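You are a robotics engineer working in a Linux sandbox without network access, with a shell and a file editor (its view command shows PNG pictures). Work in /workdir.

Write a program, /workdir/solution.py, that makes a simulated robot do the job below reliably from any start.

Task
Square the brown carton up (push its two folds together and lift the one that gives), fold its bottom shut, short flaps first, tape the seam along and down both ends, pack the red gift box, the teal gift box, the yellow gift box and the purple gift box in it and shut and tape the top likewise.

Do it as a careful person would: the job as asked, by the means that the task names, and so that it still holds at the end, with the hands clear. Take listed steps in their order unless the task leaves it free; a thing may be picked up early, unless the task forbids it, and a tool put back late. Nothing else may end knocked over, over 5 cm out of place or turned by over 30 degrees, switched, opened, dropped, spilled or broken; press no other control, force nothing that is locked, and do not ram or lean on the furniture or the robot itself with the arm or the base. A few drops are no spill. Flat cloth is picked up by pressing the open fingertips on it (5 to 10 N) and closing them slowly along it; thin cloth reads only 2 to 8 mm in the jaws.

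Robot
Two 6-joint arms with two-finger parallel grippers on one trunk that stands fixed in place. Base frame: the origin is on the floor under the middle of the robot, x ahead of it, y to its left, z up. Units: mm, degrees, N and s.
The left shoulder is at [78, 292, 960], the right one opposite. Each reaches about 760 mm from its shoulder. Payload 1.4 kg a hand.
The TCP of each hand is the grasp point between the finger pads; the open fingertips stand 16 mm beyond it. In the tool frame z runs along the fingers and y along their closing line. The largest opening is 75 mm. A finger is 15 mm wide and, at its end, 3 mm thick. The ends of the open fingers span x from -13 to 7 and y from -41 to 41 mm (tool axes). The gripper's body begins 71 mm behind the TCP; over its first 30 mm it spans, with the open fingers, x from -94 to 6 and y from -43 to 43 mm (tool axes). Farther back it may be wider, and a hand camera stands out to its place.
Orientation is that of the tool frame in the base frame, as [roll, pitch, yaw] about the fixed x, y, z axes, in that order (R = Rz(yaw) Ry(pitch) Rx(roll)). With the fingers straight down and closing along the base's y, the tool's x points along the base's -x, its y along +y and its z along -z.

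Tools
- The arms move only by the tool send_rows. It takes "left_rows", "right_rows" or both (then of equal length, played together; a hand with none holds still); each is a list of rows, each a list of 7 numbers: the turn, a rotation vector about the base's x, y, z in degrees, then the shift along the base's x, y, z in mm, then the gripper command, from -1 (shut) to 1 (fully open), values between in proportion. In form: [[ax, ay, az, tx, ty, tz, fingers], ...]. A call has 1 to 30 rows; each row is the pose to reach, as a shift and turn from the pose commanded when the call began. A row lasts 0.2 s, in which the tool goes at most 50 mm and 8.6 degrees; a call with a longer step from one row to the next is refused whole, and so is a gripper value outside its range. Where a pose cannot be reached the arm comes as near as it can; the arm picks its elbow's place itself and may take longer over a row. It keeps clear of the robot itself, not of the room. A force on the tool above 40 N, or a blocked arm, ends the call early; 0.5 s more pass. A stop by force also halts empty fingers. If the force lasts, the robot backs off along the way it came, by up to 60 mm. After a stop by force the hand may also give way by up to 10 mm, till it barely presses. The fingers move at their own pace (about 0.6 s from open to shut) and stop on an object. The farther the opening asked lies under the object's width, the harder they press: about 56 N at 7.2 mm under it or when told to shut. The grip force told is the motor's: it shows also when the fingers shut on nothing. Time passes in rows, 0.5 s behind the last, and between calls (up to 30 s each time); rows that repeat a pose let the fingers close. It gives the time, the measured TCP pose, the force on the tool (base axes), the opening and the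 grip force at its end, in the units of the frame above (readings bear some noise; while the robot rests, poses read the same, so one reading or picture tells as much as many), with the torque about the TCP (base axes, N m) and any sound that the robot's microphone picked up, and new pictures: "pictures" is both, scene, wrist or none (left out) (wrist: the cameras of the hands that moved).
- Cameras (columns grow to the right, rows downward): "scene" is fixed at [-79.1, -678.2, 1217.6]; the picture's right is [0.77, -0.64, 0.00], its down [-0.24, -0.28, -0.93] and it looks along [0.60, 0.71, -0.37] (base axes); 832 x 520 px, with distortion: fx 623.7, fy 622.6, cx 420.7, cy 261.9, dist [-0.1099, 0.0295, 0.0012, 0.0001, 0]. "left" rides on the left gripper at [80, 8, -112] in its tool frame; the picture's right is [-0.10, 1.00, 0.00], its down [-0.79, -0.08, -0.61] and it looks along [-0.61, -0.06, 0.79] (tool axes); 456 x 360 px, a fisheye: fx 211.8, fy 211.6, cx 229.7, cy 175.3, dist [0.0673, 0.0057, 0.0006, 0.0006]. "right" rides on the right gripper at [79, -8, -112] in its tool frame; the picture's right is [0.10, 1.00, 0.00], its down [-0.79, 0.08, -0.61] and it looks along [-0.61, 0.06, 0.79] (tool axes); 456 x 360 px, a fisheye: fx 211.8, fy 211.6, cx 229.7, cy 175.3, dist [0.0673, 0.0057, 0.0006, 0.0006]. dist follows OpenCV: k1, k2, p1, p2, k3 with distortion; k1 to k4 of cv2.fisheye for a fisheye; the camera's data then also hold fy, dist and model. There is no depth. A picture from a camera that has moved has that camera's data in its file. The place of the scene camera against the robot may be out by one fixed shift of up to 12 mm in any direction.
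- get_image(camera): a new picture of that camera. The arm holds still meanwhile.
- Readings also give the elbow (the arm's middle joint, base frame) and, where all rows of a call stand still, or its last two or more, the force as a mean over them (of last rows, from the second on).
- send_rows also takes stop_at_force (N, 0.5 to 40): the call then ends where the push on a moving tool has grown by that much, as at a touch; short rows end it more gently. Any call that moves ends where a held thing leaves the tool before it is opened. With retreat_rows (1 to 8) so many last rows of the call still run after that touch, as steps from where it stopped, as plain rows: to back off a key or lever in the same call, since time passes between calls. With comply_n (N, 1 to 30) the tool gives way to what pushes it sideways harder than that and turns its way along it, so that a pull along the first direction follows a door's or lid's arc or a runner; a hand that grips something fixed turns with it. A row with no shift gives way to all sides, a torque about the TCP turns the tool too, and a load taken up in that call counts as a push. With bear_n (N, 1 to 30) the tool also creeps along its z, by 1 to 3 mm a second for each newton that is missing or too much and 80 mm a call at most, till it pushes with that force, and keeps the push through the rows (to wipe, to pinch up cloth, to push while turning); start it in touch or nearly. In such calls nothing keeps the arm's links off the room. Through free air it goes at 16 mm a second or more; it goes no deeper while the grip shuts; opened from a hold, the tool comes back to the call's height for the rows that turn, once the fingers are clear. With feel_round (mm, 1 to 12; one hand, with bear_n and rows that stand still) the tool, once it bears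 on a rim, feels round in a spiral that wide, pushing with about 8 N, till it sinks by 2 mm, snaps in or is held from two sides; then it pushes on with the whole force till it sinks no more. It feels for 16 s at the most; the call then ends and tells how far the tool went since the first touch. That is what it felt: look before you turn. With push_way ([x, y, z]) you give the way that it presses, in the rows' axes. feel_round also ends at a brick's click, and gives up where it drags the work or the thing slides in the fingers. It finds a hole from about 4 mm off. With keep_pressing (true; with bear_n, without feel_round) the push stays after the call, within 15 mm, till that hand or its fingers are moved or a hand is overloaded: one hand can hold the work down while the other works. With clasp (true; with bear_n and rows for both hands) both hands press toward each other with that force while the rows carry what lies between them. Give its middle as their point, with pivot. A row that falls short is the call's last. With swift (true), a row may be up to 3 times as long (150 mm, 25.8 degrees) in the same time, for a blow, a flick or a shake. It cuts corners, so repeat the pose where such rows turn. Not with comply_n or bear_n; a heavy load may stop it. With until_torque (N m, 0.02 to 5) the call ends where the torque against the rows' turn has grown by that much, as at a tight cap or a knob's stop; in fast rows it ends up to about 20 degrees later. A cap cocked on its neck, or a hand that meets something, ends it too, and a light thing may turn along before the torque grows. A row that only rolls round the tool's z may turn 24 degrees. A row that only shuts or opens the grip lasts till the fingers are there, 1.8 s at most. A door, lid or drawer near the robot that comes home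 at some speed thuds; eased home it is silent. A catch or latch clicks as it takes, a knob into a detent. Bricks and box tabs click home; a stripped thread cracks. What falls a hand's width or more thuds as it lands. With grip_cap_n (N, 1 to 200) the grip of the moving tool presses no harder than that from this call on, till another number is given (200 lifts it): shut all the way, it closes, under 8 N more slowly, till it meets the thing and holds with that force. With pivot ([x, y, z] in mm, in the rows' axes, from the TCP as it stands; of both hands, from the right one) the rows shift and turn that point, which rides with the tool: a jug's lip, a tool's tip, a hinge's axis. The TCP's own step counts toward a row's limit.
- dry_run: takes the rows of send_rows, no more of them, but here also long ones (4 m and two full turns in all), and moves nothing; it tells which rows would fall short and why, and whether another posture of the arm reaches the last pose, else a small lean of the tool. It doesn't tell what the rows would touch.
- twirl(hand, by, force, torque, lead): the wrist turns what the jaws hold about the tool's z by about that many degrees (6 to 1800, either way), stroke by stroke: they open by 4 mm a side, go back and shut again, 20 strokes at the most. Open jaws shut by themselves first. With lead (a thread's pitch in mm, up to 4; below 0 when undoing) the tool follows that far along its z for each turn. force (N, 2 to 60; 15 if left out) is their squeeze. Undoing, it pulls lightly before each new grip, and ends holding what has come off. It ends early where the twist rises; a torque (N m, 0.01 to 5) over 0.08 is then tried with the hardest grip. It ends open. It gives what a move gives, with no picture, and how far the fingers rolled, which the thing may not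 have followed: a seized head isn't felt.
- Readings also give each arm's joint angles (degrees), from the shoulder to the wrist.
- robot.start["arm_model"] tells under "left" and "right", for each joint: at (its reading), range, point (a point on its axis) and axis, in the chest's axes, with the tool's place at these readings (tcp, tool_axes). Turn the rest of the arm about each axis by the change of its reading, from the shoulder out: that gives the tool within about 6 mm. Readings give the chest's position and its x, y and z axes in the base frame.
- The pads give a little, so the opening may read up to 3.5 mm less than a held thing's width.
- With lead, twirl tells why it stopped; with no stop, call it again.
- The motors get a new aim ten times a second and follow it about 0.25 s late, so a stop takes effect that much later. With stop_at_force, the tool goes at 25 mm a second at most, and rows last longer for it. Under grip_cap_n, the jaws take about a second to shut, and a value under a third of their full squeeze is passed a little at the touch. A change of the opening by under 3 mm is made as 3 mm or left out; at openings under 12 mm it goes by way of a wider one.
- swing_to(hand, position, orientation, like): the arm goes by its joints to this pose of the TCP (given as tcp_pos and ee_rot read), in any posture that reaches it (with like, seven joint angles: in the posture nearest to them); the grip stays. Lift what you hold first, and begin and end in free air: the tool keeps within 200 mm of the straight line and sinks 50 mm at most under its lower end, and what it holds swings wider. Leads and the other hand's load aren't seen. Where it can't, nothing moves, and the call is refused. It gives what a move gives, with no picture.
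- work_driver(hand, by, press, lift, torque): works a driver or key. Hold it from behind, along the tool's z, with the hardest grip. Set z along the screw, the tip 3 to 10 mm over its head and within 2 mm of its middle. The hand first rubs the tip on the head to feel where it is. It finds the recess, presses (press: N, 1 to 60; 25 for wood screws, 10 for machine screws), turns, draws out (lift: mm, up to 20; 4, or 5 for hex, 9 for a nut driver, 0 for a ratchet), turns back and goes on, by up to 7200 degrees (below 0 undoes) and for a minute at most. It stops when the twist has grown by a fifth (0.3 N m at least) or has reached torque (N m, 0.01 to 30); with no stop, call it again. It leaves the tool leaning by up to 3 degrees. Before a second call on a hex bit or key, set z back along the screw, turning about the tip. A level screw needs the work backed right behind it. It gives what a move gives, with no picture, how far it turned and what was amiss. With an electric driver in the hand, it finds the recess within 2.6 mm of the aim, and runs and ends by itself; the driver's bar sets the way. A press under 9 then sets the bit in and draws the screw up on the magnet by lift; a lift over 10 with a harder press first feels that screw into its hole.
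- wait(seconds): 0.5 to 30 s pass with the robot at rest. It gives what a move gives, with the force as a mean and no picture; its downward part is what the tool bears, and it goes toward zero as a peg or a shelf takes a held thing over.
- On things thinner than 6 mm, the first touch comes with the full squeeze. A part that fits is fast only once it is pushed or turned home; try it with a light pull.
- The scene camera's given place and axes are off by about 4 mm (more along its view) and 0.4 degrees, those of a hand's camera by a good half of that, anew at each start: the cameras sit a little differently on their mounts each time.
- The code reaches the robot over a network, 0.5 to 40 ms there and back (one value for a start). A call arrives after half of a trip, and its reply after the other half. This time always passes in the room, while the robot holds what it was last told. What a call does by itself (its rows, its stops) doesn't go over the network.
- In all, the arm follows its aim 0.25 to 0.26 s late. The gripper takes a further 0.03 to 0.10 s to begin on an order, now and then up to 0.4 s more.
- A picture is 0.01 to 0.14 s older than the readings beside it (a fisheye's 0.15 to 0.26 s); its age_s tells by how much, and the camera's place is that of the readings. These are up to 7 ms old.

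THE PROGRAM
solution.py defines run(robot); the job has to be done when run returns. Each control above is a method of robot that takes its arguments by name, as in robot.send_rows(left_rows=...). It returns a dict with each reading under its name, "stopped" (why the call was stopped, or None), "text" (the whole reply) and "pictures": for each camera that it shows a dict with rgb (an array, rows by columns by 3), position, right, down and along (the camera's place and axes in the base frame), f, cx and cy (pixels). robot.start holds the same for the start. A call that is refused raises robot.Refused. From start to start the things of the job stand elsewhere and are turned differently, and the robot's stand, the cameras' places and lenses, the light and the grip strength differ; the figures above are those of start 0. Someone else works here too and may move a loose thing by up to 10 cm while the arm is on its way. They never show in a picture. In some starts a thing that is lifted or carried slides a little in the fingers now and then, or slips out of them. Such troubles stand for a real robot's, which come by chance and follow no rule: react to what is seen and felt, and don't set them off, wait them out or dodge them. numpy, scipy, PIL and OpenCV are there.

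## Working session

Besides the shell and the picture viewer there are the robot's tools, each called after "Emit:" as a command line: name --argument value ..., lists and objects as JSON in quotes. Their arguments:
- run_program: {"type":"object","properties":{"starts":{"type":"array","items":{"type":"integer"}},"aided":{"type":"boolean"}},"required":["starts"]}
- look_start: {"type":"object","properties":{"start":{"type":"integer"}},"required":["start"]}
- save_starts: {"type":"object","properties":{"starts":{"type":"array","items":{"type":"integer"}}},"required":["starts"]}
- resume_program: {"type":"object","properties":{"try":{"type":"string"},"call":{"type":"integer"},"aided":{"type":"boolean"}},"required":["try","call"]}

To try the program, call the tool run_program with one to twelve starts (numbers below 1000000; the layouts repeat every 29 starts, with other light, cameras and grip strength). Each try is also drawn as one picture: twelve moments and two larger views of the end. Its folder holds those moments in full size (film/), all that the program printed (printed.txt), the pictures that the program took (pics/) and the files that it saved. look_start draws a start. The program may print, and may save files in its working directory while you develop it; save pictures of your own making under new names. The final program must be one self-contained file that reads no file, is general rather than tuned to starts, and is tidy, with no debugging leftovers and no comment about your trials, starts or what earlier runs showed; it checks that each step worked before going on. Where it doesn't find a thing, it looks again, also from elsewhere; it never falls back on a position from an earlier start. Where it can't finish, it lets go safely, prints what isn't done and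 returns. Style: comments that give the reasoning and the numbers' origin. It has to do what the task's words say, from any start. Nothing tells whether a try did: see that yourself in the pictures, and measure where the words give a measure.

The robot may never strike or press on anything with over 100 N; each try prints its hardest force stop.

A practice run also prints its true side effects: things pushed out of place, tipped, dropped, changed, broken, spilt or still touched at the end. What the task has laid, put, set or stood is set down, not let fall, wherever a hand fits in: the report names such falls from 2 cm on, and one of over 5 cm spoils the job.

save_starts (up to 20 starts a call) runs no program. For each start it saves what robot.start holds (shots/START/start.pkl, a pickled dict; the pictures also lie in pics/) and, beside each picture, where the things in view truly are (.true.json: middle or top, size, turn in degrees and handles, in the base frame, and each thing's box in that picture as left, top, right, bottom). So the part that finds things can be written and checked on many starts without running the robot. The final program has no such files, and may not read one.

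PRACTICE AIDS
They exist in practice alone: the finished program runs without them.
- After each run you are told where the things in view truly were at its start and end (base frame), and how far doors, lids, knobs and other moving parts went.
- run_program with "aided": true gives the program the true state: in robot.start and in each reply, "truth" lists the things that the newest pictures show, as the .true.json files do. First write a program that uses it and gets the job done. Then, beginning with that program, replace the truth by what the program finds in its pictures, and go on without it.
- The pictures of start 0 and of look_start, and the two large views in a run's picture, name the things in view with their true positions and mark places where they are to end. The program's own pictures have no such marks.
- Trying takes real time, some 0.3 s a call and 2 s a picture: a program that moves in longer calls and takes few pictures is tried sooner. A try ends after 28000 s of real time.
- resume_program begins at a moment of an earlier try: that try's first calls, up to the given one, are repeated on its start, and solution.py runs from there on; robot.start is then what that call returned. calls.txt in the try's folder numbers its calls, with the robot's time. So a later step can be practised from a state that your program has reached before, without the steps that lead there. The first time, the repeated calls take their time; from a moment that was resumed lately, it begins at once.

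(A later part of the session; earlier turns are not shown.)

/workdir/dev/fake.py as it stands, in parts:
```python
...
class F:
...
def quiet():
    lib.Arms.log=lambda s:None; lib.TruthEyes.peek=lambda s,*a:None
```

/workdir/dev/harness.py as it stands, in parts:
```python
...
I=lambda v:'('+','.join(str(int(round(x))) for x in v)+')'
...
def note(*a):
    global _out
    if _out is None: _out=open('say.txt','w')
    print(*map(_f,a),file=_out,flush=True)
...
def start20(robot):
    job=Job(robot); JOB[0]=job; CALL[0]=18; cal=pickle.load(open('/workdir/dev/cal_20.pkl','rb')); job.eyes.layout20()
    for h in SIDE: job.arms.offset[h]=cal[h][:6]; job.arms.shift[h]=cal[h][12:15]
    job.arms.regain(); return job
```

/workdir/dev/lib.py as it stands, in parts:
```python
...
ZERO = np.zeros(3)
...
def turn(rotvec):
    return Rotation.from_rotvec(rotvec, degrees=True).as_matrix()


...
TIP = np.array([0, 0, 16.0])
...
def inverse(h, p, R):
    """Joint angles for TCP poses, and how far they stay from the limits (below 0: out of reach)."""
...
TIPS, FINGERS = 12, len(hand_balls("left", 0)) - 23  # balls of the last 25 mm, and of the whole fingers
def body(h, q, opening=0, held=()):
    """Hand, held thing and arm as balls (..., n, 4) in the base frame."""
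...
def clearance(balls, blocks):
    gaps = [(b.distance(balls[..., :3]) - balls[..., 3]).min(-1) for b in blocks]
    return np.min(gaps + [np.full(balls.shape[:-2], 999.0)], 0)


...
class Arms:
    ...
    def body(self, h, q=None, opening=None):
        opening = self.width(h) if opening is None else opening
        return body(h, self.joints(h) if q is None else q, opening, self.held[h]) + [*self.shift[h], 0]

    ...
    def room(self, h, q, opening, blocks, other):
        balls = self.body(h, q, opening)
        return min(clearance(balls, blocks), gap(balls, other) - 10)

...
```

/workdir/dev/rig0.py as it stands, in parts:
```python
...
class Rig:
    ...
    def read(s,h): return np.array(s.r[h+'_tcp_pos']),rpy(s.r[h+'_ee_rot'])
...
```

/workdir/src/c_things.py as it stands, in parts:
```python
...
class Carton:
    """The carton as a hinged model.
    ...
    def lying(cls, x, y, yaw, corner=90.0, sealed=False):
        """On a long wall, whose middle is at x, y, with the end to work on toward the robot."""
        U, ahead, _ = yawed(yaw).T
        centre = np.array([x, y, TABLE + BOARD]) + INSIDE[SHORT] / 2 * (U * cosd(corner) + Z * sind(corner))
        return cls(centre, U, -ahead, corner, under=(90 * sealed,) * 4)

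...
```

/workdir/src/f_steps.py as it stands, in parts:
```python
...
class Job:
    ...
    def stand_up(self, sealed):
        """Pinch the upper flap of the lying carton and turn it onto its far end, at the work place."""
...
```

```bash
cd /workdir && cat src/f_steps.py dev/harness.py dev/fake.py dev/t3.py
```

```text
# ---------------------------------------------------------------- the job

WORK_YAW = -52.0
PARK = {"left": Way(np.array([250, 230, 990.0]), DOWN, 75), "right": Way(np.array([250, -110, 990.0]), DOWN, 75)}
ASIDE = Way(np.array([210, 335, 990.0]), DOWN)  # the left hand, clear of the swing of the tape gun

# Ways to pinch a flap, in its frame (along the hinge, normal, toward the edge).
PINCHES = np.array([frame((sind(a), 0, -cosd(a)), s * X) for a in range(-60, 61, 5) for s in (1, -1)])
PINCH_AT = 57  # from the hinge: the pads lie wholly on the flap


def flap_frame(box, sign, u, fold):
    hinge, outward, _ = box.flap(LONG, sign, fold)
    return hinge + box.U * u + outward * PINCH_AT, np.array([box.U, np.cross(outward, box.U), outward]).T


def between(a, b, f):
    return a + (b - a) * f


def ease(f):
    f = np.clip(f, 0, 1)
    return f * f * (3 - 2 * f)


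class Job:
    def __init__(self, robot):
        self.arms = Arms(robot)
        self.eyes = Eyes(robot, self.arms)
        self.box = None

    def around(self):
        return ROOM + self.eyes.blocks()

    def travel(self, **goals):
        self.arms.travel(goals, self.around() + self.box.blocks())

    def spot(self, length, width, yaw, wish, room=12, overhang=15):
        """The free place nearest to `wish` for a footprint of this size."""
        x, y = np.meshgrid(np.arange(330, 640, 5.0), np.arange(-330, 20, 5.0))
        centres = np.c_[x.ravel(), y.ravel(), np.full(x.size, TABLE + 4)]
        k = np.linspace(-0.5, 0.5, 9)
        rim = np.array([(a * length, b * width, 0) for a in k for b in k if max(abs(a), abs(b)) == 0.5]) @ yawed(yaw).T
        points = centres[:, None] + rim
        free = clearance(np.concatenate([points, np.zeros(points.shape[:2] + (1,))], -1), self.eyes.footprints())
        cost = norm(centres[:, :2] - wish) + 5 * shortfall(free, room) + 2 * shortfall(points[..., 0].min(1), self.eyes.edge - overhang)
        note('spot', centres[cost.argmin()], free[cost.argmin()])  # DEV
        return centres[cost.argmin(), :2]

    def work_spot(self):
        """The tape gun pushes the carton some way along its seam, so room is left at its left end."""
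        U = yawed(WORK_YAW)[:2, 0]
        return self.spot(227 + 24, 157, WORK_YAW, np.array([455, -140]) - 12 * U) + 12 * U

    # -------- squaring

    def open_up(self):
        """Press the lower layer down by its ledge and lift the right fold."""
        arms, flat = self.arms, self.box
        U, V = flat.U, -flat.A
        axes, origin = np.array([U, V, Z]).T, flat.wall(LONG, -1)[0] + Z * BOARD / 2
        at = lambda u, v, z: origin + axes @ [u, v, z]
        lying = lambda corner: Carton.lying(*origin[:2], flat.yaw, corner)
        gifts = [gift_block(g) for g in self.eyes.gifts.values()]
        reach = lambda c: np.array([(*at(-110 + r * cosd(c), v, r * sind(c)), 4) for r in range(30, 151, 20) for v in range(-120, 121, 30)])
        widest = max([c for c in range(90, 121, 2) if clearance(reach(c), gifts) > 12] + [90])
        sweep = Block(at(40, 0, 85), axes, (540, 254, 130))
        pin = choose("left", [Stop(at(0, v, z), blocks=self.around() + [sweep]) for v, z in ((-125, 0), (-140, 45))],
                     lambda G: angle(G[..., 2], axes @ [0.1, 0.75, -0.8]) ** 2 / 50 + angle(G[..., 0], -U) ** 2 / 600, want=8)
        edge = np.array([0, -37.5, 16])  # the tip of the outer finger, whose pad is the ramp under the fold
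        start, end = frame(axes @ [-0.65, 0.2, -1], -V), axes @ frame((-0.68, 0.21, -0.7), np.array([-0.14, -0.98, -0.15]))

        def lift(corner, force=1.5):
            R = turn(rotvec(end @ start.T) * np.clip((corner - 15) / 45, 0, 1)) @ start
            return Way(at(110 + 142 * cosd(corner), -35, 142 * sind(corner) - 4 * cosd(corner)), R, 75,
                       force * (Z * cosd(corner) - U * sind(corner)), edge)

        self.travel(left=Way(at(0, -142, 60), pin, 0), right=Way(at(272, -35, 70), start, 75, point=edge))
        arms.settle({"left": Way(at(0, -140, 22), pin), "right": Way(at(272, -35, 40), start, point=edge)})
        arms.settle({"left": Way(at(0, -140, 6.5), pin), "right": Way(at(272, -35, 4), start, point=edge)}, pace=10)
        arms.go({"left": Way(at(0, -119, 6.5), pin), "right": Way(at(272, -35, -2.5), start, point=edge)}, pace=4)
        arms.go({"left": [Way(at(0, -119, 0), pin, force=-f * Z) for f in (3, 9)]}, pace=5)
        arms.go({"right": Way(at(252, -35, -3.5), start, force=-3 * U, point=edge)}, pace=4)
        arms.go({"right": [lift(c) for c in (0, 10, 20, 30)]}, pace=8)
        self.eyes.peek()  # DEV
        arms.go({"right": [lift(c) for c in np.linspace(40, widest + 3, 9)]}, pace=12)
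        arms.wait(9)  # a crease keeps more of its bend when it is held
        self.eyes.peek()  # DEV
        arms.go({"right": [lift(c, 0) for c in np.linspace(widest, 45, 7)]}, pace=15)
        arms.go({"left": [Way(at(0, -125, 0), pin), Way(at(0, -160, 45), pin)],
                 "right": [lift(45, 0), lift(45, 0)._replace(at=at(255, -45, 150))]}, pace=15)
        self.box = lying(0.55 * widest)

    def stand_up(self, sealed):
        """Pinch the upper flap of the lying carton and turn it onto its far end, at the work place."""
        arms, box = self.arms, self.box
        x, y = self.work_spot()
        goal = Carton.standing(x, y, WORK_YAW, box.corner, sealed)
        depth, half = goal.centre[2] - TABLE, box.centre[2] - TABLE

        def pose(t, steepest):
            """The carton tipped by t and the flap's fold; from `free` on the hand keeps its pitch."""
            free = steepest - 10
            f = min(t / free, 1)
            U, ahead, _ = yawed(between(box.yaw, goal.yaw, ease(f))).T
            centre = between(box.centre, goal.centre, ease(f) * 0.65 + 0.35 * ease(t / 90))
            centre[2] = TABLE + half * cosd(t) + depth * sind(t) + 10 * np.sqrt(abs(np.sin(np.pi * f))) - 3 * (t > free)
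            return box.but(centre=centre, U=U, A=turn(-U * t) @ -ahead), t - between(15, steepest, f)

        options = []
        for u, steepest in ((u, s) for u in (-50, -25, 0, 25) for s in (70, 84)):
            states = [pose(t, steepest) for t in (0, 20, 40, 60, 75, 90)]
            frames = [flap_frame(b, 1, u, fold) for b, fold in states]
            stops = [Stop(p, F @ frames[0][1].T, self.around()) for p, F in frames]
            stops += [Stop(frames[0][0] - 12 * Z + d * box.A, np.eye(3), self.around() + box.blocks((1, LONG, 1)), [box.panels()[1, LONG, 1]]) for d in (0, 45)]
            stops += [stops[5]._replace(at=stops[5].at + z * Z, blocks=goal.blocks((1, LONG, 1))) for z in (0, 50)]
            best = rank("right", stops, lambda G: (G[..., 2] @ box.U) ** 2 * 4, among=frames[0][1] @ PINCHES, point=ZERO, opening=38)
            balance = u + 75 * cosd(box.corner)  # how far the pinch is from above the carton's middle
            options.append((best.cost[0] + abs(balance) / 15 + (84 - steepest) / 7, best.room[0], u, steepest, frames[0][1].T @ best.R[0]))
        cost, room, u, steepest, grip = min(options, key=lambda o: o[0])
        note('stand', cost, room, u, steepest, grip.round(2).tolist())  # DEV
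        if room < -3:
            raise Trouble("no way to turn the carton up")

        def way(t):
            b, fold = pose(t, steepest)
            p, F = flap_frame(b, 1, u, fold)
            return Way(p, F @ grip, point=ZERO)

        level = way(0)._replace(at=way(0).at - 13 * Z)  # the flap is level till the hand lifts it
        before = level._replace(at=level.at - 45 * level.R[:, 2], opening=38)
        self.travel(right=before._replace(at=before.at + 25 * Z))
        arms.settle({"right": before})
        arms.go({"right": level}, pace=10, learn=0.5)
        self.pinch({"right": way(0)})
        for first, last in ((0, 30), (30, steepest - 10), (steepest - 10, 90)):
            arms.go({"right": [way(t) for t in np.linspace(first, last, 6)[1:]]}, pace=14)
            self.eyes.peek()  # DEV
        done = way(90)
        done = done._replace(at=done.at + goal.N * PINCH_AT * cosd(steepest) * 0.6, opening=40)
        arms.go({"right": done}, dwell=3)
        arms.relax()
        arms.go({"right": done._replace(at=done.at + 55 * Z)})
        self.box = goal

    def pinch(self, ways):
        self.arms.go({h: w._replace(opening=0) for h, w in ways.items()}, dwell=6, grip_cap_n=25)
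        note('pinch', [self.arms.width(h) for h in ways])  # DEV

    def pull_square(self, widest=135, hold=10):
        """Pinch both long flaps and pull the corners past square, since the creases spring back."""
        arms, box = self.arms, self.box
        x, y = self.work_spot()
        goal = Carton.standing(x, y, WORK_YAW)
        state = lambda f, corner: box.but(centre=between(box.centre, goal.centre, f), U=yawed(between(box.yaw, goal.yaw, f))[:, 0], corner=corner)
        states = [state(0, box.corner), state(1, 90), state(1, widest)]
        grips, rankings = {"left": (1, -70), "right": (-1, 70)}, {}
        for h, (sign, u) in grips.items():
            frames = [flap_frame(b, sign, u, 0) for b in states]
            stops = [Stop(p + z * Z, F @ frames[0][1].T, self.around() + b.blocks((1, LONG, sign)), [b.panels()[1, LONG, sign]])
                     for b, (p, F) in zip(states, frames) for z in (0, 50)]
            rankings[h] = rank(h, stops, lambda G: (G[..., 2] @ box.U) ** 2 * 4, among=frames[0][1] @ PINCHES, point=ZERO, opening=30, want=10)
        chosen = choose_both(**rankings)

        def ways(b, up=0, opening=None, pull=0):
            frames = {h: flap_frame(b, *grips[h], 0) for h in SIDE}
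            line = unit(frames["right"][0] - frames["left"][0])
            return {h: Way(p + up * Z, F @ box.axes.T @ chosen[h], opening, SIDE[h] * pull * line, ZERO) for h, (p, F) in frames.items()}

        self.travel(**ways(box, 75, 45))
        arms.settle(ways(box, 48))
        arms.go(ways(box), pace=10, learn=0.5)
        self.pinch(ways(box))
        self.eyes.peek()  # DEV
        corners = np.linspace(box.corner, widest, 9)
        arms.go(together([ways(state(min(k / 4, 1), c), pull=min(k, 3)) for k, c in enumerate(corners)]), pace=12)
        self.eyes.peek()  # DEV
        arms.go(ways(state(1, widest), pull=6))
        arms.wait(hold)
        self.eyes.peek()  # DEV
        arms.go(together([ways(state(1, c)) for c in np.linspace(widest, 90, 5)]), pace=15, learn=0.7)
        arms.go(ways(goal))
        self.eyes.peek()  # DEV
        arms.go(ways(goal, opening=40), dwell=3)
        arms.relax()
        arms.go(ways(goal, 55))
        self.box = goal

    # -------- folding

    def fold_short(self, folds):
        """Push both short flaps in with the shut fingertips, by {hand: angle}; returns their ways."""
        arms, box = self.arms, self.box
        lean = 0.2  # share of the flap's turn that the hand follows

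        def place(h, fold, out=4):
            hinge, outward, normal = box.flap(SHORT, SIDE[h], fold)
            return hinge + 54 * outward + out * normal, turn(-box.N * SIDE[h] * fold * lean), normal

        rankings = {}
        for h, s in SIDE.items():
            stops = []
            for share, out, up in ((0, 28, 40), (0, 25, 0), (0, 4, 0), (0.4, 4, 0), (0.7, 4, 0), (1, 4, 0)):
                p, T, _ = place(h, share * folds[h], out)
                flap = box.but(flaps=(share * folds[h],) * 2 + (0, 0)).panels()[1, SHORT, s]
                stops.append(Stop(p + up * Z, T, self.around() + box.blocks((1, SHORT, -1), (1, SHORT, 1)), [flap]))
            rankings[h] = rank(h, stops, lambda G: angle(G[..., 2], -Z - 0.9 * s * box.U) ** 2 / 100 + angle(G[..., 0], s * box.U - 0.9 * Z) ** 2 / 1500)
        chosen = choose_both(**rankings)

        def ways(share, out=4, up=0, effort=1):
            result = {}
            for h in SIDE:
                p, T, normal = place(h, share * folds[h], out)
                result[h] = Way(p + up * Z, T @ chosen[h], 0, -normal * effort * 4.5 * min(share * 10, 1))
            return result

        self.travel(**ways(0, 28, 40))
        arms.go(ways(0, 25), learn=0.8)
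        for first, last in ((0, 0.3), (0.3, 0.6), (0.6, 0.85), (0.85, 0.97), (0.97, 1)):
            arms.go(together([ways(f) for f in np.linspace(first, last, 4)]), pace=11, learn=0.5)
            self.eyes.peek()  # DEV
        arms.wait(9)
        return ways

    def ramps(self, signs, stops_of=None):
        """Hand orientations to fold the long flaps {hand: sign}, and a function for their ways."""
        box = self.box
        rankings = {}
        for h, sign in signs.items():
            inward, stops = -sign * box.N, []
            for fold, up in ((0, 40), (0, 0), (30, 0), (60, 0), (90, 0)):
                panels = box.but(flaps=(90, 90, fold, fold)).panels()
                stops.append(Stop(ramp_place(box, sign, SIDE[h] * 8, 42, fold, up), np.eye(3), self.around(), [panels[1, LONG, -1], panels[1, LONG, 1], box.hull()]))
            rankings[h] = rank(h, stops, lambda G: (ridge_slopes(G, inward).min(-1) - 42) ** 2 / 20
                               + 30 * shortfall(-SIDE[h] * G[..., 2] @ box.U, 0.3) + 30 * shortfall(SIDE[h] * G[..., 0] @ box.U, 0.1), want=16)
        chosen = choose_both(**rankings)

        def way(h, fold, up=0, effort=1.0):
            sign, R = signs[h], chosen[h]
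            slopes = ridge_slopes(R, -sign * box.N)
            tilt = np.interp(fold, (0, 45, 65, 90), (slopes.min() - 10, 30, 20, 0))
            lever = np.interp(fold, (80 - slopes.min(), 90 - slopes.min()), (FLAP, FLAP - RAMP_REACH))
            force = (-sign * box.N * sind(tilt) - Z * cosd(tilt)) * (380 + 1.5 * fold) / lever / sind(tilt + fold)
            return Way(ramp_place(box, sign, SIDE[h] * 8, slopes.min(), fold, up), R, 0, effort * force, RIDGE_TIPS[slopes.argmin()])

        return way

    def fold_bottom(self):
        arms = self.arms
        short = self.fold_short({"left": 145, "right": 145})
        arms.relax()
        arms.go(together([short(f, effort=0) for f in (0.8, 0.6, 0.48)] + [short(0.42, up=75, effort=0)]))
        self.box = self.box.but(flaps=(90, 90, 0, 0))

    def fold_long(self):
        arms = self.arms
        ramp = self.ramps({"left": -1, "right": 1})
        both = lambda *a, **k: {h: ramp(h, *a, **k) for h in SIDE}
        self.travel(**both(0, 55, 0))
        arms.go(both(0, 25, 0), learn=0.8)
        arms.go(both(0, 12, 0), learn=0.8)
        arms.go(both(0, 0, 0.7), pace=9)
        for first, last in ((0, 15), (15, 30), (30, 50), (50, 70), (70, 92)):
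            arms.go(together([both(f) for f in np.linspace(first, last, 3)[1:]]), pace=9, learn=0.4)
            self.eyes.peek()  # DEV
        arms.go(both(92, effort=1.3), dwell=25)
        self.eyes.peek()  # DEV
        arms.relax()
        arms.go(together([both(f, effort=0.2) for f in (90, 70, 45)] + [both(35, 50, 0)]))
        self.box = self.box.but(flaps=(90, 90, 50, 50))


RIDGE_TIPS = np.array([(x, y, 16.0) for x in (-8, 7) for y in (-3, 3)])
RIDGES = unit(np.array([(x, y, -20) for x in (-33, 7) for y in (-11, 11)]) - RIDGE_TIPS)
RAMP_REACH = 24


def ridge_slopes(R, inward):
    """Slopes of the shut fingers' four long edges, seen along the flap's edge."""
    ridges = RIDGES @ np.swapaxes(R, -1, -2)
    return np.degrees(np.arctan2(ridges[..., 2], ridges @ inward))


def ramp_place(box, sign, u, slope, fold, up):
    """Where the fingertip is while the sloping fingers lie on a long flap's edge."""
    hinge, outward, normal = box.flap(LONG, sign, fold)
    slope = min(slope, 90 - fold)
    down = RAMP_REACH * (sign * box.N * cosd(slope) - Z * sind(slope))
    return hinge + box.U * u + outward * FLAP + normal * BOARD / 2 + down + Z * up + sign * box.N * 0.6 * min(up, 25)
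# ================================================================ DEV HARNESS
import pickle,sys
np.set_printoptions(precision=1,suppress=True,linewidth=220)
_out=None; CALL=[0]; JOB=[None]
I=lambda v:'('+','.join(str(int(round(x))) for x in v)+')'
def _f(a):
    if isinstance(a,(float,np.floating)): return f'{a:.1f}'
    if isinstance(a,(tuple,list)) and not hasattr(a,'_fields'): return '['+' '.join(x if isinstance(x,str) else f'{x:.2f}'.rstrip('0').rstrip('.') if isinstance(x,float) else _f(x) for x in a)+']'
    return str(a)
def note(*a):
    global _out
    if _out is None: _out=open('say.txt','w')
    print(*map(_f,a),file=_out,flush=True)
TRUTH={}
def _truth(r):
    for t in r.get('truth',[]): TRUTH[t['name']]=dict(t,call=CALL[0])
def _log(s):
    CALL[0]+=1; r=s.reply; b=JOB[0].box if JOB[0] else None; _truth(r)
    if not hasattr(s,'_last'): s._last={}
    out=[]
    for h in SIDE:
        w=s.way[h]
        if s._last.get(h) is w and norm(s._last[h+'p']-s.at(h))<2: continue
        s._last[h]=w; s._last[h+'p']=s.at(h); L=(lambda v:v@b.axes) if b else (lambda v:v)
        out.append(f"{h[0]}{I(b.local(s.at(h)) if b else s.at(h))} e{I(L(s.at(h)-w.at))} F{I(L(s.push(h)))} o{s.width(h):.0f}")
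    note(CALL[0],f"{r['clock']:.0f}s",*out,r['stopped'] or '',r.get('heard',''))
Arms.log=_log
def state(r):
    T={t['name']:t for t in r.get('truth',[])}; out=[]
    for n,t in T.items():
        if 'now' in t and (abs(t['now'])>1.5) and not any(k in n for k in('back wall','left wall')): out.append(''.join(w[0] for w in n.split()[2:]).upper()+f"={t['now']:.0f}")
    if 'brown carton left wall' in T and 'brown carton right wall' in T:
        a,b=[np.array(T[f'brown carton {s} wall']['centre']) for s in('left','right')]; out.append(I((a+b)/2)+f'y{heading(b-a):.0f}')
    if 'brown carton' in T: out.append(f"t{T['brown carton']['tilt']}")
    note('     ',*sorted(out))
class TruthEyes:
    def __init__(s,robot,arms):
        s.robot,s.arms=robot,arms; _truth(robot.start); s.gifts={}; s.boards=[]; s.gun=None; s.edge=300; s.card=[]
    def blocks(s): return s.boards+s.card+[gift_block(g) for g in s.gifts.values()]+(gun_blocks(s.gun) if s.gun else [])
    def footprints(s): return s.boards+s.card
    def peek(s,*cams):
        for c in cams or ('scene',):
            r=s.robot.get_image(camera=c); CALL[0]+=1; _truth(r)
        state(r)
    def layout20(s):
        s.edge=265; s.boards=[Block((439,123,744),yawed(86),(200,200,8)),Block((460,-529,744),yawed(-10),(330,160,8))]
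        s.gun=Place(np.array([460,-529,ON_BOARD])+yawed(-10)@[36.5,7.5,0],-10.)
        s.gifts={c:Place(np.array([x,y,ON_BOARD]),a) for c,x,y,a in(('red',485,70,89),('teal',492,170,82),('yellow',385,77,84),('purple',393,177,91))}
        s.card=[Block((730,-130,860),yawed(10),(120,400,240))]
    def carton(s,guess):
        s.peek(); T={n[13:]:t for n,t in TRUTH.items() if n.startswith('brown carton')}
        a,b=[np.array(T[f'{k} wall']['centre']) for k in('left','right')]; U=unit((b-a)*[1,1,0]); c=T['right wall']['now']
        return guess.but(centre=(a+b)/2,U=U,A=Z if guess.A[2]>.5 else np.cross(U,Z),corner=c+FLAT*(c<20))
def _key(r): return np.array([r['clock'],*r['right_tcp_pos'],*r['left_tcp_pos']])
def keep(job,tag=''):
    a={k:v for k,v in job.arms.__dict__.items() if k not in('robot','reply','_last')}; e={k:v for k,v in job.eyes.__dict__.items() if k not in('robot','arms')}
    j={k:v for k,v in job.__dict__.items() if k not in('arms','eyes')}
    job.arms.wait(.5); note('=== KEPT',tag,'at call',CALL[0])
    def enc(v):
        if isinstance(v,(Block,Carton)): return ('@',type(v).__name__,v.__dict__)
        if hasattr(v,'_fields'): return ('@',type(v).__name__,[enc(x) for x in v])
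        if isinstance(v,dict): return {k:enc(x) for k,x in v.items()}
        if isinstance(v,list): return [enc(x) for x in v]
        if type(v).__module__==enc.__module__ and hasattr(v,'__dict__'): return ('@',type(v).__name__,enc(v.__dict__))
        return v
    if not FAKE: pickle.dump((enc(a),enc(e),enc(j),CALL[0],TRUTH),open('/workdir/dev/st/'+'_'.join(map(str,_key(job.arms.reply))),'wb'))
def restore(job):
    def dec(v):
        if isinstance(v,tuple) and v and isinstance(v[0],str) and v[0]=='@':
            c=globals()[v[1]]
            if isinstance(v[2],list): return c(*map(dec,v[2]))
            o=c.__new__(c); o.__dict__.update(dec(v[2])); return o
        if isinstance(v,dict): return {k:dec(x) for k,x in v.items()}
        if isinstance(v,list): return [dec(x) for x in v]
        return v
    me=_key(job.arms.reply); d,f=min((abs(np.array(f.split('_'),float)-me).max(),f) for f in os.listdir('/workdir/dev/st'))
    assert d<2,'no state'
    a,e,j,CALL[0],T=pickle.load(open('/workdir/dev/st/'+f,'rb')); job.arms.__dict__.update(dec(a)); job.eyes.__dict__.update(dec(e)); job.__dict__.update(dec(j)); TRUTH.update(T); JOB[0]=job
FAKE=False
if 'Eyes' not in globals(): Eyes=TruthEyes
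def start20(robot):
    job=Job(robot); JOB[0]=job; CALL[0]=18; cal=pickle.load(open('/workdir/dev/cal_20.pkl','rb')); job.eyes.layout20()
    for h in SIDE: job.arms.offset[h]=cal[h][:6]; job.arms.shift[h]=cal[h][12:15]
    job.arms.regain(); return job
"kinematic stand-in for the robot: checks reach of an experiment without the simulator"
import sys,os,pickle,time; sys.path.insert(0,'/workdir/dev')
import lib; from lib import *
lib.FAKE=True; lib._out=sys.stdout
class F:
    class Refused(Exception): pass
    def __init__(s,i=20):
        s.start=pickle.load(open(f'/workdir/shots/{i}/start.pkl','rb')); s.r=dict(s.start); s.r['stopped']=None; s.t=0
        s.p={h:(np.array(s.start[h+'_tcp_pos']),Rotation.from_euler('xyz',s.start[h+'_ee_rot'],degrees=True).as_matrix()) for h in SIDE}
    def send_rows(s,left_rows=None,right_rows=None,**k):
        r=dict(s.r); s.t+=.2*len(left_rows or right_rows)+.5; r['clock']=s.t
        assert not(left_rows and right_rows) or len(left_rows)==len(right_rows)
        for h,rows in (('left',left_rows),('right',right_rows)):
            if rows:
                last=s.p[h]
                for w in rows:
                    p,R=s.p[h][0]+w[3:6],turn(w[:3])@s.p[h][1]; q,m=inverse(h,p,R)
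                    if m<0: print('ROW OUT',h,p,q)
                    if norm(p-last[0])>50 or norm(rotvec(R@last[1].T))>8.6: print('ROW LONG',h,norm(p-last[0]),norm(rotvec(R@last[1].T)))
                    last=p,R
                s.p[h]=(p,R); r[h+'_tcp_pos']=list(p); r[h+'_ee_rot']=list(Rotation.from_matrix(R).as_euler('xyz',degrees=True)); r[h+'_opening']=(w[6]+1)*37.5
        a=getattr(s,'arms',None)
        for h in SIDE if a else ():   # pretend that the world pushes back exactly
            w=a.way[h]; q=inverse(h,*s.p[h])[0]; q=q-np.degrees(a.torque(h,a.solve(h,w)[0],w.point,w.force)/STIFFNESS); p,R=forward(h,q)
            r[h+'_tcp_pos']=list(p); r[h+'_ee_rot']=list(Rotation.from_matrix(R).as_euler('xyz',degrees=True))
            if norm(p-s.p[h][0])>100: print('LAG',h,norm(p-s.p[h][0]).round())
        s.r=r; return r
    def wait(s,seconds): s.t+=seconds; return s.r
    def swing_to(s,**k): return s.r
    def get_image(s,camera): return {'pictures':s.start['pictures'],'truth':[]}
def quiet():
    lib.Arms.log=lambda s:None; lib.TruthEyes.peek=lambda s,*a:None
from fake import *
quiet(); r=F(); job=start20(r); r.arms=job.arms; job.box=Carton.lying(440,-125,-84,FLAT); t=time.time()
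for f in (job.open_up,lambda:job.stand_up(False),job.pull_square,job.fold_bottom,job.fold_long):
    f(); print('--',r.t,time.time()-t)
```

```bash
cd /workdir && export OMP_NUM_THREADS=1 && cat dev/build.py && cat dev/exp.py && python3 dev/build.py && python3 dev/t3.py 2>&1 | tail -12; sed -n 1,200p dev/job.py | cut -c1-220 | head -120
```

```text
"build.py [final|dev] : concatenates src/*.py (and dev/harness.py + dev/exp.py) into solution.py"
import sys,glob,re
mode=sys.argv[1] if len(sys.argv)>1 else 'dev'
src='\n\n'.join(open(f).read() for f in sorted(glob.glob('/workdir/src/[a-z]_*.py')))
if mode=='final':
    src='\n'.join(l for l in src.split('\n') if not l.rstrip().endswith('# DEV'))
    open('/workdir/solution.py','w').write(src)
else:
    open('/workdir/dev/lib.py','w').write("import os\nos.environ['OMP_NUM_THREADS']=os.environ['OPENBLAS_NUM_THREADS']='1'\n"+src+'\n\n'+open('/workdir/dev/harness.py').read())
    open('/workdir/solution.py','w').write(open('/workdir/dev/lib.py').read()+'\n\n'+open('/workdir/dev/exp.py').read())
def run(robot):
    job=start20(robot); job.box=job.eyes.carton(Carton.lying(0,0,0,FLAT))
spot [ 445. -135.  744.] 11.2
stand 72.8 -11.0 -25 84 [[0.64 -0 0.77] [-0 -1 0] [0.77 0 -0.64]]
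Traceback (most recent call last):
  File "/workdir/dev/t3.py", line 4, in <module>
    f(); print('--',r.t,time.time()-t)
    ~^^
  File "/workdir/dev/t3.py", line 3, in <lambda>
    for f in (job.open_up,lambda:job.stand_up(False),job.pull_square,job.fold_bottom,job.fold_long):
                                 ~~~~~~~~~~~~^^^^^^^
  File "/workdir/dev/lib.py", line 729, in stand_up
    raise Trouble("no way to turn the carton up")
lib.Trouble: no way to turn the carton up
from rig1 import *
def box_pose(g):
    "centre and axes (U, V bottom->top, W front->back) from the truth"
    T={n[13:]:np.array(t.get('centre',t.get('top'))) for n,t in g.T.items() if n.startswith('brown carton')}
    P={n[13:]:np.array(t['pivot']) for n,t in g.T.items() if n.startswith('brown carton') and 'pivot' in t}
    C=(T['left wall']+T['right wall'])/2; U=unit(T['right wall']-T['left wall']); W=T['back wall']-T['']; W=unit(W-U*(W@U))
    return C,np.array([U,np.cross(W,U),W]).T
def roll(g,C,U,a,b,dest,O,N=3,off=(-33,-25),tm=50,looks=(15,30,45,60,75,90)):
    "a: half height now, b: half height after; tips the top away from the robot. off: clasp point ahead of / above the centre"
    F=np.cross(Z,U); T=lambda t:ex(-U*t); Rb=np.array([U,F,Z]).T; e0=np.r_[C[:2],740]+F*b; e1=np.r_[dest,740]-F*a
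    axle=lambda t:e0+(e1-e0)*np.clip((t-10)/55,0,1)+T(t)@(F*(off[0]-b)+Z*(off[1]+a))
    R={}
    for h,s in SIDE.items():
        path=[(axle(t)+s*U*115,T(t*tm/90)) for t in (0,30,60,90)]+[(axle(90)+s*U*140,T(tm)),(axle(0)+s*U*135,T(0))]
        wall=[Box(axle(45),Rb,(227,400,400))]
        R[h],*e=choose(h,path,lambda G:(ang(G[:,:,2],-s*U)-42)**2/100,O+wall,want=8); say(tm,h,(Rb.T@R[h]).T[[0,2]].round(2).tolist(),np.round(e))
    half=116; at=lambda t,out,dz=0,f=None:{h:tip(axle(t)+s*U*(half+out)+Z*dz,T(t*tm/90)@R[h],-1,*([] if f is None else [-s*U*N+f])) for h,s in SIDE.items()}
    seq=lambda L:{h:[w[h] for w in L] for h in SIDE}
    g.joint(**at(0,25,80)); g.go(**at(0,18),step=15); g.settle(1,**at(0,18)); g.go(**at(0,-3),step=4,hold=2); half=(g.at('right')-g.at('left'))@U/2; say('half',half); g.go(**at(0,0,0,0*Z),step=5,hold=2); g.look('scene');
    for t1 in looks:
        g.go(**seq([at(t,0,0,.3*Z) for t in np.linspace(t0,t1,2+(t1-t0)//10)[1:]]),step=8,turn=4); g.look('scene'); t0=t1
    g.go(**at(90,0,-3),step=3); g.go(**at(90,25),step=8); g.look('scene')
    return at
def carton_boxes(C,B,short=(0,0),long=(0,0),far=0):
    "B: length, towards the open end, across. Flap angles at the open end (- side, + side); far: angle of those at the other end"
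    U,A,N=B.T; out={}
    for name,n,t,off,wide,hi,angles in (('short',U,N,111.75,150,46.7,short),('long',N,U,76.75,220,50.7,long)):
        for s,a in zip((-1,1),angles):
            out['wall',name,s]=Box(C+s*off*n,np.array([t,A,n]).T,(wide+7,2*hi,3.5))
            for e,b in ((1,a),(-1,far)):
                d=e*A*cosd(b)-s*n*sind(b); out[e,name,s]=Box(C+s*off*n+e*A*hi+d*38.2,np.array([t,d,np.cross(t,d)]).T,(wide-6,76.4,3.5))
    return out
def stand(g,C,U,b,dest,O,h='right',H0=15,H1=72):
    "lying box -> standing, by its upper long flap. b: centre to far end"
    F=np.cross(Z,U); T=lambda t:ex(-U*t); Rb=np.array([U,F,Z]).T; e0=np.r_[C[:2],740]+F*b; e1=np.r_[dest,740]-F*78.5; tm=H1-10
    def way(t,u0,R0,dz=0):
        f=min(t/tm,1); H=T(H0+(H1-H0)*f); lift=10*np.sin(np.pi*f)**.5 if 0<f<1 else 0
        return e0+(e1-e0)*f*f*(3-2*f)+Z*(lift+dz)+T(t)@Rb@[u0,-50.7-b,155.25]+H@F*-58,H@R0
    def score(u0,R0):
        W=[way(t,u0,R0) for t in (0,20,40,tm,75,90)]; W+=[(W[0][0]-T(H0)@F*40-12*Z,W[0][1]),(W[-1][0]-W[-1][1][:,2]*35,W[-1][1])]
        P,r,q,m=body(h,np.array([w[0] for w in W]),np.array([w[1] for w in W]),10); K=carton_boxes(C,np.array([U,-F,Z]).T); Pb,rb,_,_=body(h,np.array([W[0][0]-12*Z,W[-2][0]]),np.array([W[0][1]]*2),38)
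        return min(m.min(),clearance(P,r,O).min(),15,clearance(Pb,rb,[K[k] for k in K if k!=(1,'long',1)]).min(),clearance(Pb,rb,[K[1,'long',1]],len(rb)-28).min())
    sc,u0,psi,fl=max((score(u0,Rb@frame((sind(psi),cosd(psi),0),(fl,0,0)))-abs(psi)/20-abs(u0)/20,u0,psi,fl) for u0 in (-30,0,30) for psi in range(-50,51,10) for fl in (1,-1)); say(sc,u0,psi,fl)
    R0=Rb@frame((sind(psi),cosd(psi),0),(fl,0,0)); p,R=way(0,u0,R0); g.point=dict(g.point,**{h:np.zeros(3)}); g.easy=False
    p=p-Z*12; pre=(p-T(H0)@F*40,R,0)
    g.joint(**{h:(pre[0]+Z*60-F*10,R,0)}); g.go(**{h:[(pre[0]-F*10,R,0),pre]}); g.settle(1,**{h:pre}); g.go(**{h:(p,R,0)},step=10); g.go(**{h:(*way(0,u0,R0),-1)},hold=6,grip_cap_n=20); g.look('scene'); t0=0
    for t1 in (30,tm,76,90):
        g.go(**{h:[way(t,u0,R0,-3*(t>tm)) for t in np.linspace(t0,t1,5)[1:]]},step=12,turn=4); g.look('scene'); t0=t1
    p,R=way(90,u0,R0); g.go(**{h:(p+F*10,R,0)},hold=4); g.go(**{h:(p+F*10-R[:,2]*35,R,0)},step=10); g.look('scene'); g.easy=True; g.point=dict(g.point,**{h:TIP})
def iron(d,pitch=46): return frame(d*cosd(pitch)-Z*sind(pitch),Z)
def standing(g):
    t=g.T['brown carton inside']; return np.array([*t['top'][:2],t['top'][2]-45]),Rz(t['yaw'])[:,0]
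def shut(g,C,U,O):
    N=np.cross(Z,U); B=np.array([U,Z,N]).T; K=carton_boxes(C,B); P=lambda u,n,z:C+U*u+N*n+Z*(46.7+z); g.loc=lambda p:np.array([U,N,Z])@(p-P(0,0,0))
    show=lambda R,e:say((np.array([U,N,Z])@R).T[[0,2]].round(2).tolist(),np.round(e))
    arc=lambda s,t,out=4,r=54,n=5:P(s*(111.75-r*sind(t)+out*cosd(t)),n,r*cosd(t)+out*sind(t))
    push=lambda s,t:-(s*U*cosd(t)+Z*sind(t))*4.2*min(t/52,1)
    Rl,*e=choose('left',[arc(-1,t) for t in (0,60,100)]+[arc(-1,0,25)],lambda G:(ang(G[:,:,2],-Z+U*.9))**2/100,O+[Box(C+U*130+Z*200,B,(300,800,600)),K[1,'long',1],K[1,'long',-1],K['wall','short',-1]],want=12); show(Rl,e)
    at=lambda t,out=4,dz=0:dict(right=tip(arc(1,t,out)+Z*dz,iron(Rz(-24+t/8)@-U,56),-1,push(1,t)),left=tip(arc(-1,t,out)+Z*dz,Rl,-1,push(-1,t)))
    seq=lambda L:{h:[w[h] for w in L] for h in L[0]}
    g.joint(**at(0,30,70)); g.easy=False; g.track(**at(0,25),step=20)
    for a,b in ((0,45),(45,80),(80,100)): g.track(.4,**seq([at(t) for t in np.linspace(a,b,4)]),step=10)
    g.look('scene')
    g.go(right=[tip(arc(1,70)+Z*5,iron(Rz(-15)@-U,54)),tip(P(45,15,68),iron(Rz(-15)@-U,50))],step=15); g.track(right=tip(P(-35,20,62),iron(Rz(-5)@-U,50)),step=20); g.look('scene')
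    down=lambda t:tip(P(111.75-76.4*sind(t)-90,20,76.4*cosd(t)-3),iron(-U,50),-1,-Z*(4+3*(t>85)))
    g.track(.5,right=[down(t) for t in (50,60,70,80)],step=10); g.track(.5,right=down(93),step=10); g.look('scene')
    g.corr['left']=np.zeros(6); g.easy=True; g.go(left=tip(arc(-1,90)+Z*110-U*40,Rl),step=20); g.easy=False; g.track(.5,right=down(93)); g.look('scene')
    larc=lambda s,t,u,out=4,r=62:P(u,s*(76.75-r*sind(t)+out*cosd(t)),4+r*cosd(t)+out*sind(t)); lpush=lambda s,t:-(s*N*cosd(t)+Z*sind(t))*5*min(t/52,1)
    Rb,*e=choose('left',[larc(-1,t,-30,o) for t,o in ((0,20),(0,3),(50,3),(92,3))],lambda G:(ang(G[:,:,2],-Z+U*.6+N*.6))**2/100,O+[K[1,'long',-1]],want=6,skip=4); show(Rb,e)
    front=lambda t:tip(larc(-1,t,-30),Rb,-1,lpush(-1,t))
    g.easy=True; g.joint(left=tip(larc(-1,0,-30,22)+Z*55,Rb)); g.track(left=tip(larc(-1,0,-30,18),Rb),step=15); g.easy=False
    for t in (15,30,45): g.track(.4,left=front(t),right=down(93),step=8); g.look('scene')
    g.track(.4,right=tip(P(-10,30,100),iron(Rz(-15)@-U,48)),left=front(58),step=15); g.look('scene')
    for t in (78,92): g.track(.4,left=front(t),step=8)
    g.look('scene')

seq=lambda L:{h:[w[h] for w in L] for h in L[0]}
class Top:
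    def __init__(s,g,C,U):
        s.C,s.U,s.N=C,U,np.cross(Z,U); s.B=np.array([U,Z,s.N]).T; s.K=carton_boxes(C,s.B); s.M=np.array([U,s.N,Z]); g.loc=lambda p:s.M@(p-s.P(0,0,0))
    def P(s,u,n,z): return s.C+s.U*u+s.N*n+Z*(46.7+z)
    def show(s,R,e): say((s.M@R).T[[0,2]].round(2).tolist(),np.round(e))
def fold_short(g,C,U,O,turn=.2):
    b=Top(g,C,U); N=b.N; K=b.K; R={}
    arc=lambda s,t,out=4,r=54:b.P(s*(111.75-r*sind(t)+out*cosd(t)),0,r*cosd(t)+out*sind(t)); push=lambda s,t:-(s*U*cosd(t)+Z*sind(t))*4.5*min(t/15,1)
    for h,s in SIDE.items():
        path=[(arc(s,t,o),ex(N*s*-t*turn)) for t,o in ((0,25),(0,4),(60,4),(100,4),(140,4))]
        R[h],*e=choose(h,path,lambda G:(ang(G[:,:,2],-Z-s*U*.9))**2/100+ang(G[:,:,0],s*U-Z*.9)**2/1000,O+[Box(C-s*U*150+Z*200,b.B,(300,800,600)),K[1,'long',1],K[1,'long',-1],K['wall','short',s]],want=12); b.show(R[h],e)
    at=lambda t,out=4,dz=0,f=1:{h:tip(arc(s,t,out)+Z*dz,ex(-N*s*t*turn)@R[h],-1,push(s,t)*f) for h,s in SIDE.items()}
    g.easy=True; g.joint(**at(0,30,70)); g.easy=False; g.track(**at(0,25),step=20)
    for a,c in ((0,45),(45,90),(90,125),(125,140),(140,145)): g.track(.5,**seq([at(t) for t in np.linspace(a,c,4)]),step=10); g.look('scene')
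    g.robot.wait(seconds=10); g.n0+=1; g.look('scene'); g.corr={h:np.zeros(6) for h in SIDE}
    g.go(**seq([at(t,f=0) for t in (120,90,70)]),step=12); g.easy=True; g.go(**at(60,4,75,0)); g.look('scene')
def fold_one(g,b,h,u,O,hold,stops=(20,45,70,92),r=58,mid=None):
    s=SIDE[h]; N,U=b.N,b.U; o=[k for k in SIDE if k!=h][0]
    arc=lambda t,out=4:b.P(u,s*(76.75-r*sind(t)+out*cosd(t)),4+r*cosd(t)+out*sind(t)); push=lambda t:-(s*N*cosd(t)+Z*sind(t))*5.5*min(t/15,1)
    R,*e=choose(h,[arc(t,d) for t,d in ((0,25),(0,4),(45,4),(90,4))],lambda G:(ang(G[:,:,2],-Z-s*U*.6-s*N*.4))**2/100+ang(G[:,:,0],(-1,0,-.5))**2/1000,O+[Box(b.C,b.B,(227,101,157))],want=15,other=other_body(g,o),keep=300
    at=lambda t,out=4,dz=0,f=1,F=0*Z:tip(arc(t,out)+Z*dz,R,-1,push(t)*f+F)
    g.easy=True; g.joint(**{h:at(0,40,60)}); g.track(**{h:at(0,36)},step=20); g.easy=False; a=0
    for c in stops: g.track(.4,**{h:[at(t) for t in np.linspace(a,c,3)]},step=10); g.look('scene'); a=c
    return at
def fold_long(g,C,U,O):
    b=Top(g,C,U); R=iron(Rz(-12)@-U,52); g.easy=False; g.point={h:TIP for h in SIDE}
    g.easy=True; g.joint(right=tip(b.P(55,10,100),R,-1)); g.easy=False; g.track(right=tip(b.P(50,28,20),R),step=15); g.go(right=tip(b.P(50,28,6),R,-1,-14*Z),step=6); g.look('scene')
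    L=fold_one(g,b,'left',-10,O,None); g.go(left=L(90,F=-8*Z),step=8)
    g.corr['right']=np.zeros(6); g.easy=True; g.go(right=[tip(b.P(50,28,20),R),tip(b.P(60,10,110),R)],step=15)
    Rr=fold_one(g,b,'right',45,O,None)
    g.go(right=Rr(92),hold=25); g.look('scene'); g.corr={h:np.zeros(6) for h in SIDE}
    g.go(left=[L(t,f=0) for t in (90,70,45)],right=[Rr(t,f=0) for t in (90,70,45)],step=12); g.easy=True; g.go(left=L(35,15,60,0),right=Rr(35,15,60,0)); g.look('scene')
from gunkin import grasp,tool
GA=grasp(0,-1,-85); GB=grasp(12,1,-47)
def lying(gun,G,turn):
    c=np.array([*gun[:2],777.])+Rz(gun[2])@[36.5,7.5,0]; Rg=Rz(gun[2]+turn); return c+Rg@(G[1]+[104.5,-57.5,0]),Rg@G[0]
def take_gun(g,gun,turn=40):
    g.point=dict(g.point,right=np.zeros(3)); g.easy=False; g.gun=True; g.loc=lambda p:p
    p,R=lying(gun,GA,0); g.joint(right=(p+120*Z,R,.3)); g.track(right=(p+50*Z,R)); g.track(right=(p+4*Z,R),step=12)
    g.go(right=(p+2*Z,R,-1),hold=5,grip_cap_n=200); g.go(right=(p+2*Z,R,-1,2.5*Z),step=8)
    g.go(right=[(lying(gun,GA,a)[0]+2*Z,lying(gun,GA,a)[1],-1,2.5*Z) for a in np.linspace(0,turn,5)],turn=4); p,R=lying(gun,GA,turn)
    g.go(right=(p,R,-1),step=5); g.go(right=(p,R,.3),hold=3); g.go(right=(p+80*Z,R,.3)); g.look('right')
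    t=g.T.get('red tape gun',{'centre':gun,'yaw':gun[2]+turn}); p,R=lying((*t['centre'][:2],t['yaw']),GB,0)
```

```bash
cd /workdir && cat >> dev/harness.py <<'EOF'
def why(h,stops,R,point=TIP,opening=0):
    for k,s in enumerate(stops):
        q,m=inverse(h,s.at-s.turn@R@point,s.turn@R); b=body(h,q,opening)
        note('  ',k,I(s.at),I(q),f'm{m:.0f}',f'c{clearance(b[TIPS:],s.blocks):.0f}',f'n{clearance(b[FINGERS:],s.near):.0f}')
EOF
python3 - <<'EOF'
import re
s=open('/workdir/src/f_steps.py').read()
s=s.replace("            balance = u + 75","            if WHY: note(u, steepest, best.cost[0], best.room[0]); why('right', stops, best.R[0], ZERO, 38)  # DEV\n            balance = u + 75")
open('/workdir/src/f_steps.py','w').write(s)
EOF
echo "WHY=False" >> dev/harness.py; python3 dev/build.py; cat > dev/t4.py <<'EOF'
from fake import *
quiet(); r=F(); job=start20(r); r.arms=job.arms; job.box=Carton.lying(440,-125,-84,64); lib.WHY=True
job.stand_up(False)
EOF
python3 dev/t4.py 2>&1 | sed -n 1,52p
```

```text
spot [ 445. -135.  744.] 11.2
-50 70 85.9 -13.3
   0 (336,-152,895) (58,44,104,70,167,27) m11 c17 n999
   1 (372,-156,973) (53,20,111,46,157,-29) m21 c112 n999
   2 (415,-149,1016) (47,12,107,41,144,-67) m34 c141 n999
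   3 (453,-123,1018) (45,23,88,56,137,-81) m32 c133 n999
   4 (469,-110,999) (44,28,85,53,137,-81) m35 c128 n999
   5 (481,-100,968) (44,33,84,49,137,-81) m37 c122 n999
   6 (336,-152,883) (58,45,104,68,167,27) m11 c-13 n13
   7 (292,-156,883) (65,46,108,80,162,44) m8 c-13 n44
   8 (481,-100,968) (44,33,84,49,137,-81) m37 c-13 n999
   9 (481,-100,1018) (44,32,75,59,137,-81) m29 c-2 n999
-50 84 187.2 -13.1
   0 (336,-152,895) (58,44,104,70,167,27) m11 c17 n999
   1 (371,-153,973) (53,23,106,54,157,-22) m21 c115 n999
   2 (414,-147,1017) (47,18,98,52,145,-57) m33 c138 n999
   3 (454,-123,1025) (45,27,81,63,137,-77) m25 c130 n999
   4 (479,-102,1002) (44,41,62,77,135,-82) m11 c111 n999
   5 (492,-92,971) (44,46,61,73,135,-82) m15 c104 n999
   6 (336,-152,883) (58,45,104,68,167,27) m11 c-13 n13
   7 (292,-156,883) (65,46,108,80,162,44) m8 c-13 n44
   8 (492,-92,971) (44,46,61,73,135,-82) m15 c-10 n999
   9 (492,-92,1021) (44,47,48,85,135,-82) m3 c6 n999
-25 70 66.1 -10.2
   0 (339,-177,895) (55,38,113,56,168,17) m10 c18 n999
   1 (378,-180,973) (49,15,118,36,157,-37) m21 c116 n999
   2 (427,-171,1016) (43,10,110,35,142,-73) m36 c142 n999
   3 (468,-143,1018) (41,22,90,51,136,-86) m32 c135 n999
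   4 (484,-130,999) (41,27,87,49,136,-86) m32 c130 n999
   5 (496,-120,968) (41,32,86,44,136,-86) m32 c124 n999
   6 (339,-177,883) (55,40,114,54,168,17) m10 c-10 n-2
   7 (294,-181,883) (62,42,115,71,164,39) m14 c-10 n27
   8 (496,-120,968) (41,32,86,44,136,-86) m32 c-10 n999
   9 (496,-120,1018) (41,30,78,55,136,-86) m32 c-3 n999
-25 84 67.7 -10.1
   0 (339,-177,895) (55,38,113,56,168,17) m10 c18 n999
   1 (377,-178,973) (50,18,113,44,157,-30) m21 c119 n999
   2 (424,-170,1017) (44,15,103,46,144,-63) m34 c140 n999
   3 (469,-144,1025) (41,25,84,59,137,-82) m29 c132 n999
   4 (495,-122,1002) (41,39,65,72,135,-86) m16 c114 n999
   5 (507,-112,971) (41,44,64,69,135,-86) m19 c107 n999
   6 (339,-177,883) (55,40,114,54,168,17) m10 c-10 n-2
   7 (294,-181,883) (62,42,115,71,164,39) m14 c-10 n27
   8 (507,-112,971) (41,44,64,69,135,-86) m19 c-8 n999
   9 (507,-112,1021) (41,45,52,81,135,-86) m7 c2 n999
0 70 80.5 -12.5
   0 (342,-201,895) (52,31,123,38,169,2) m9 c20 n999
   1 (384,-204,973) (46,11,124,26,156,-46) m22 c120 n999
   2 (440,-193,1016) (39,8,113,29,140,-79) m38 c143 n999
   3 (484,-162,1018) (37,21,92,47,135,-91) m27 c135 n999
   4 (499,-150,999) (38,26,89,45,135,-91) m27 c131 n999
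   5 (512,-140,968) (38,31,88,40,135,-91) m27 c125 n999
```

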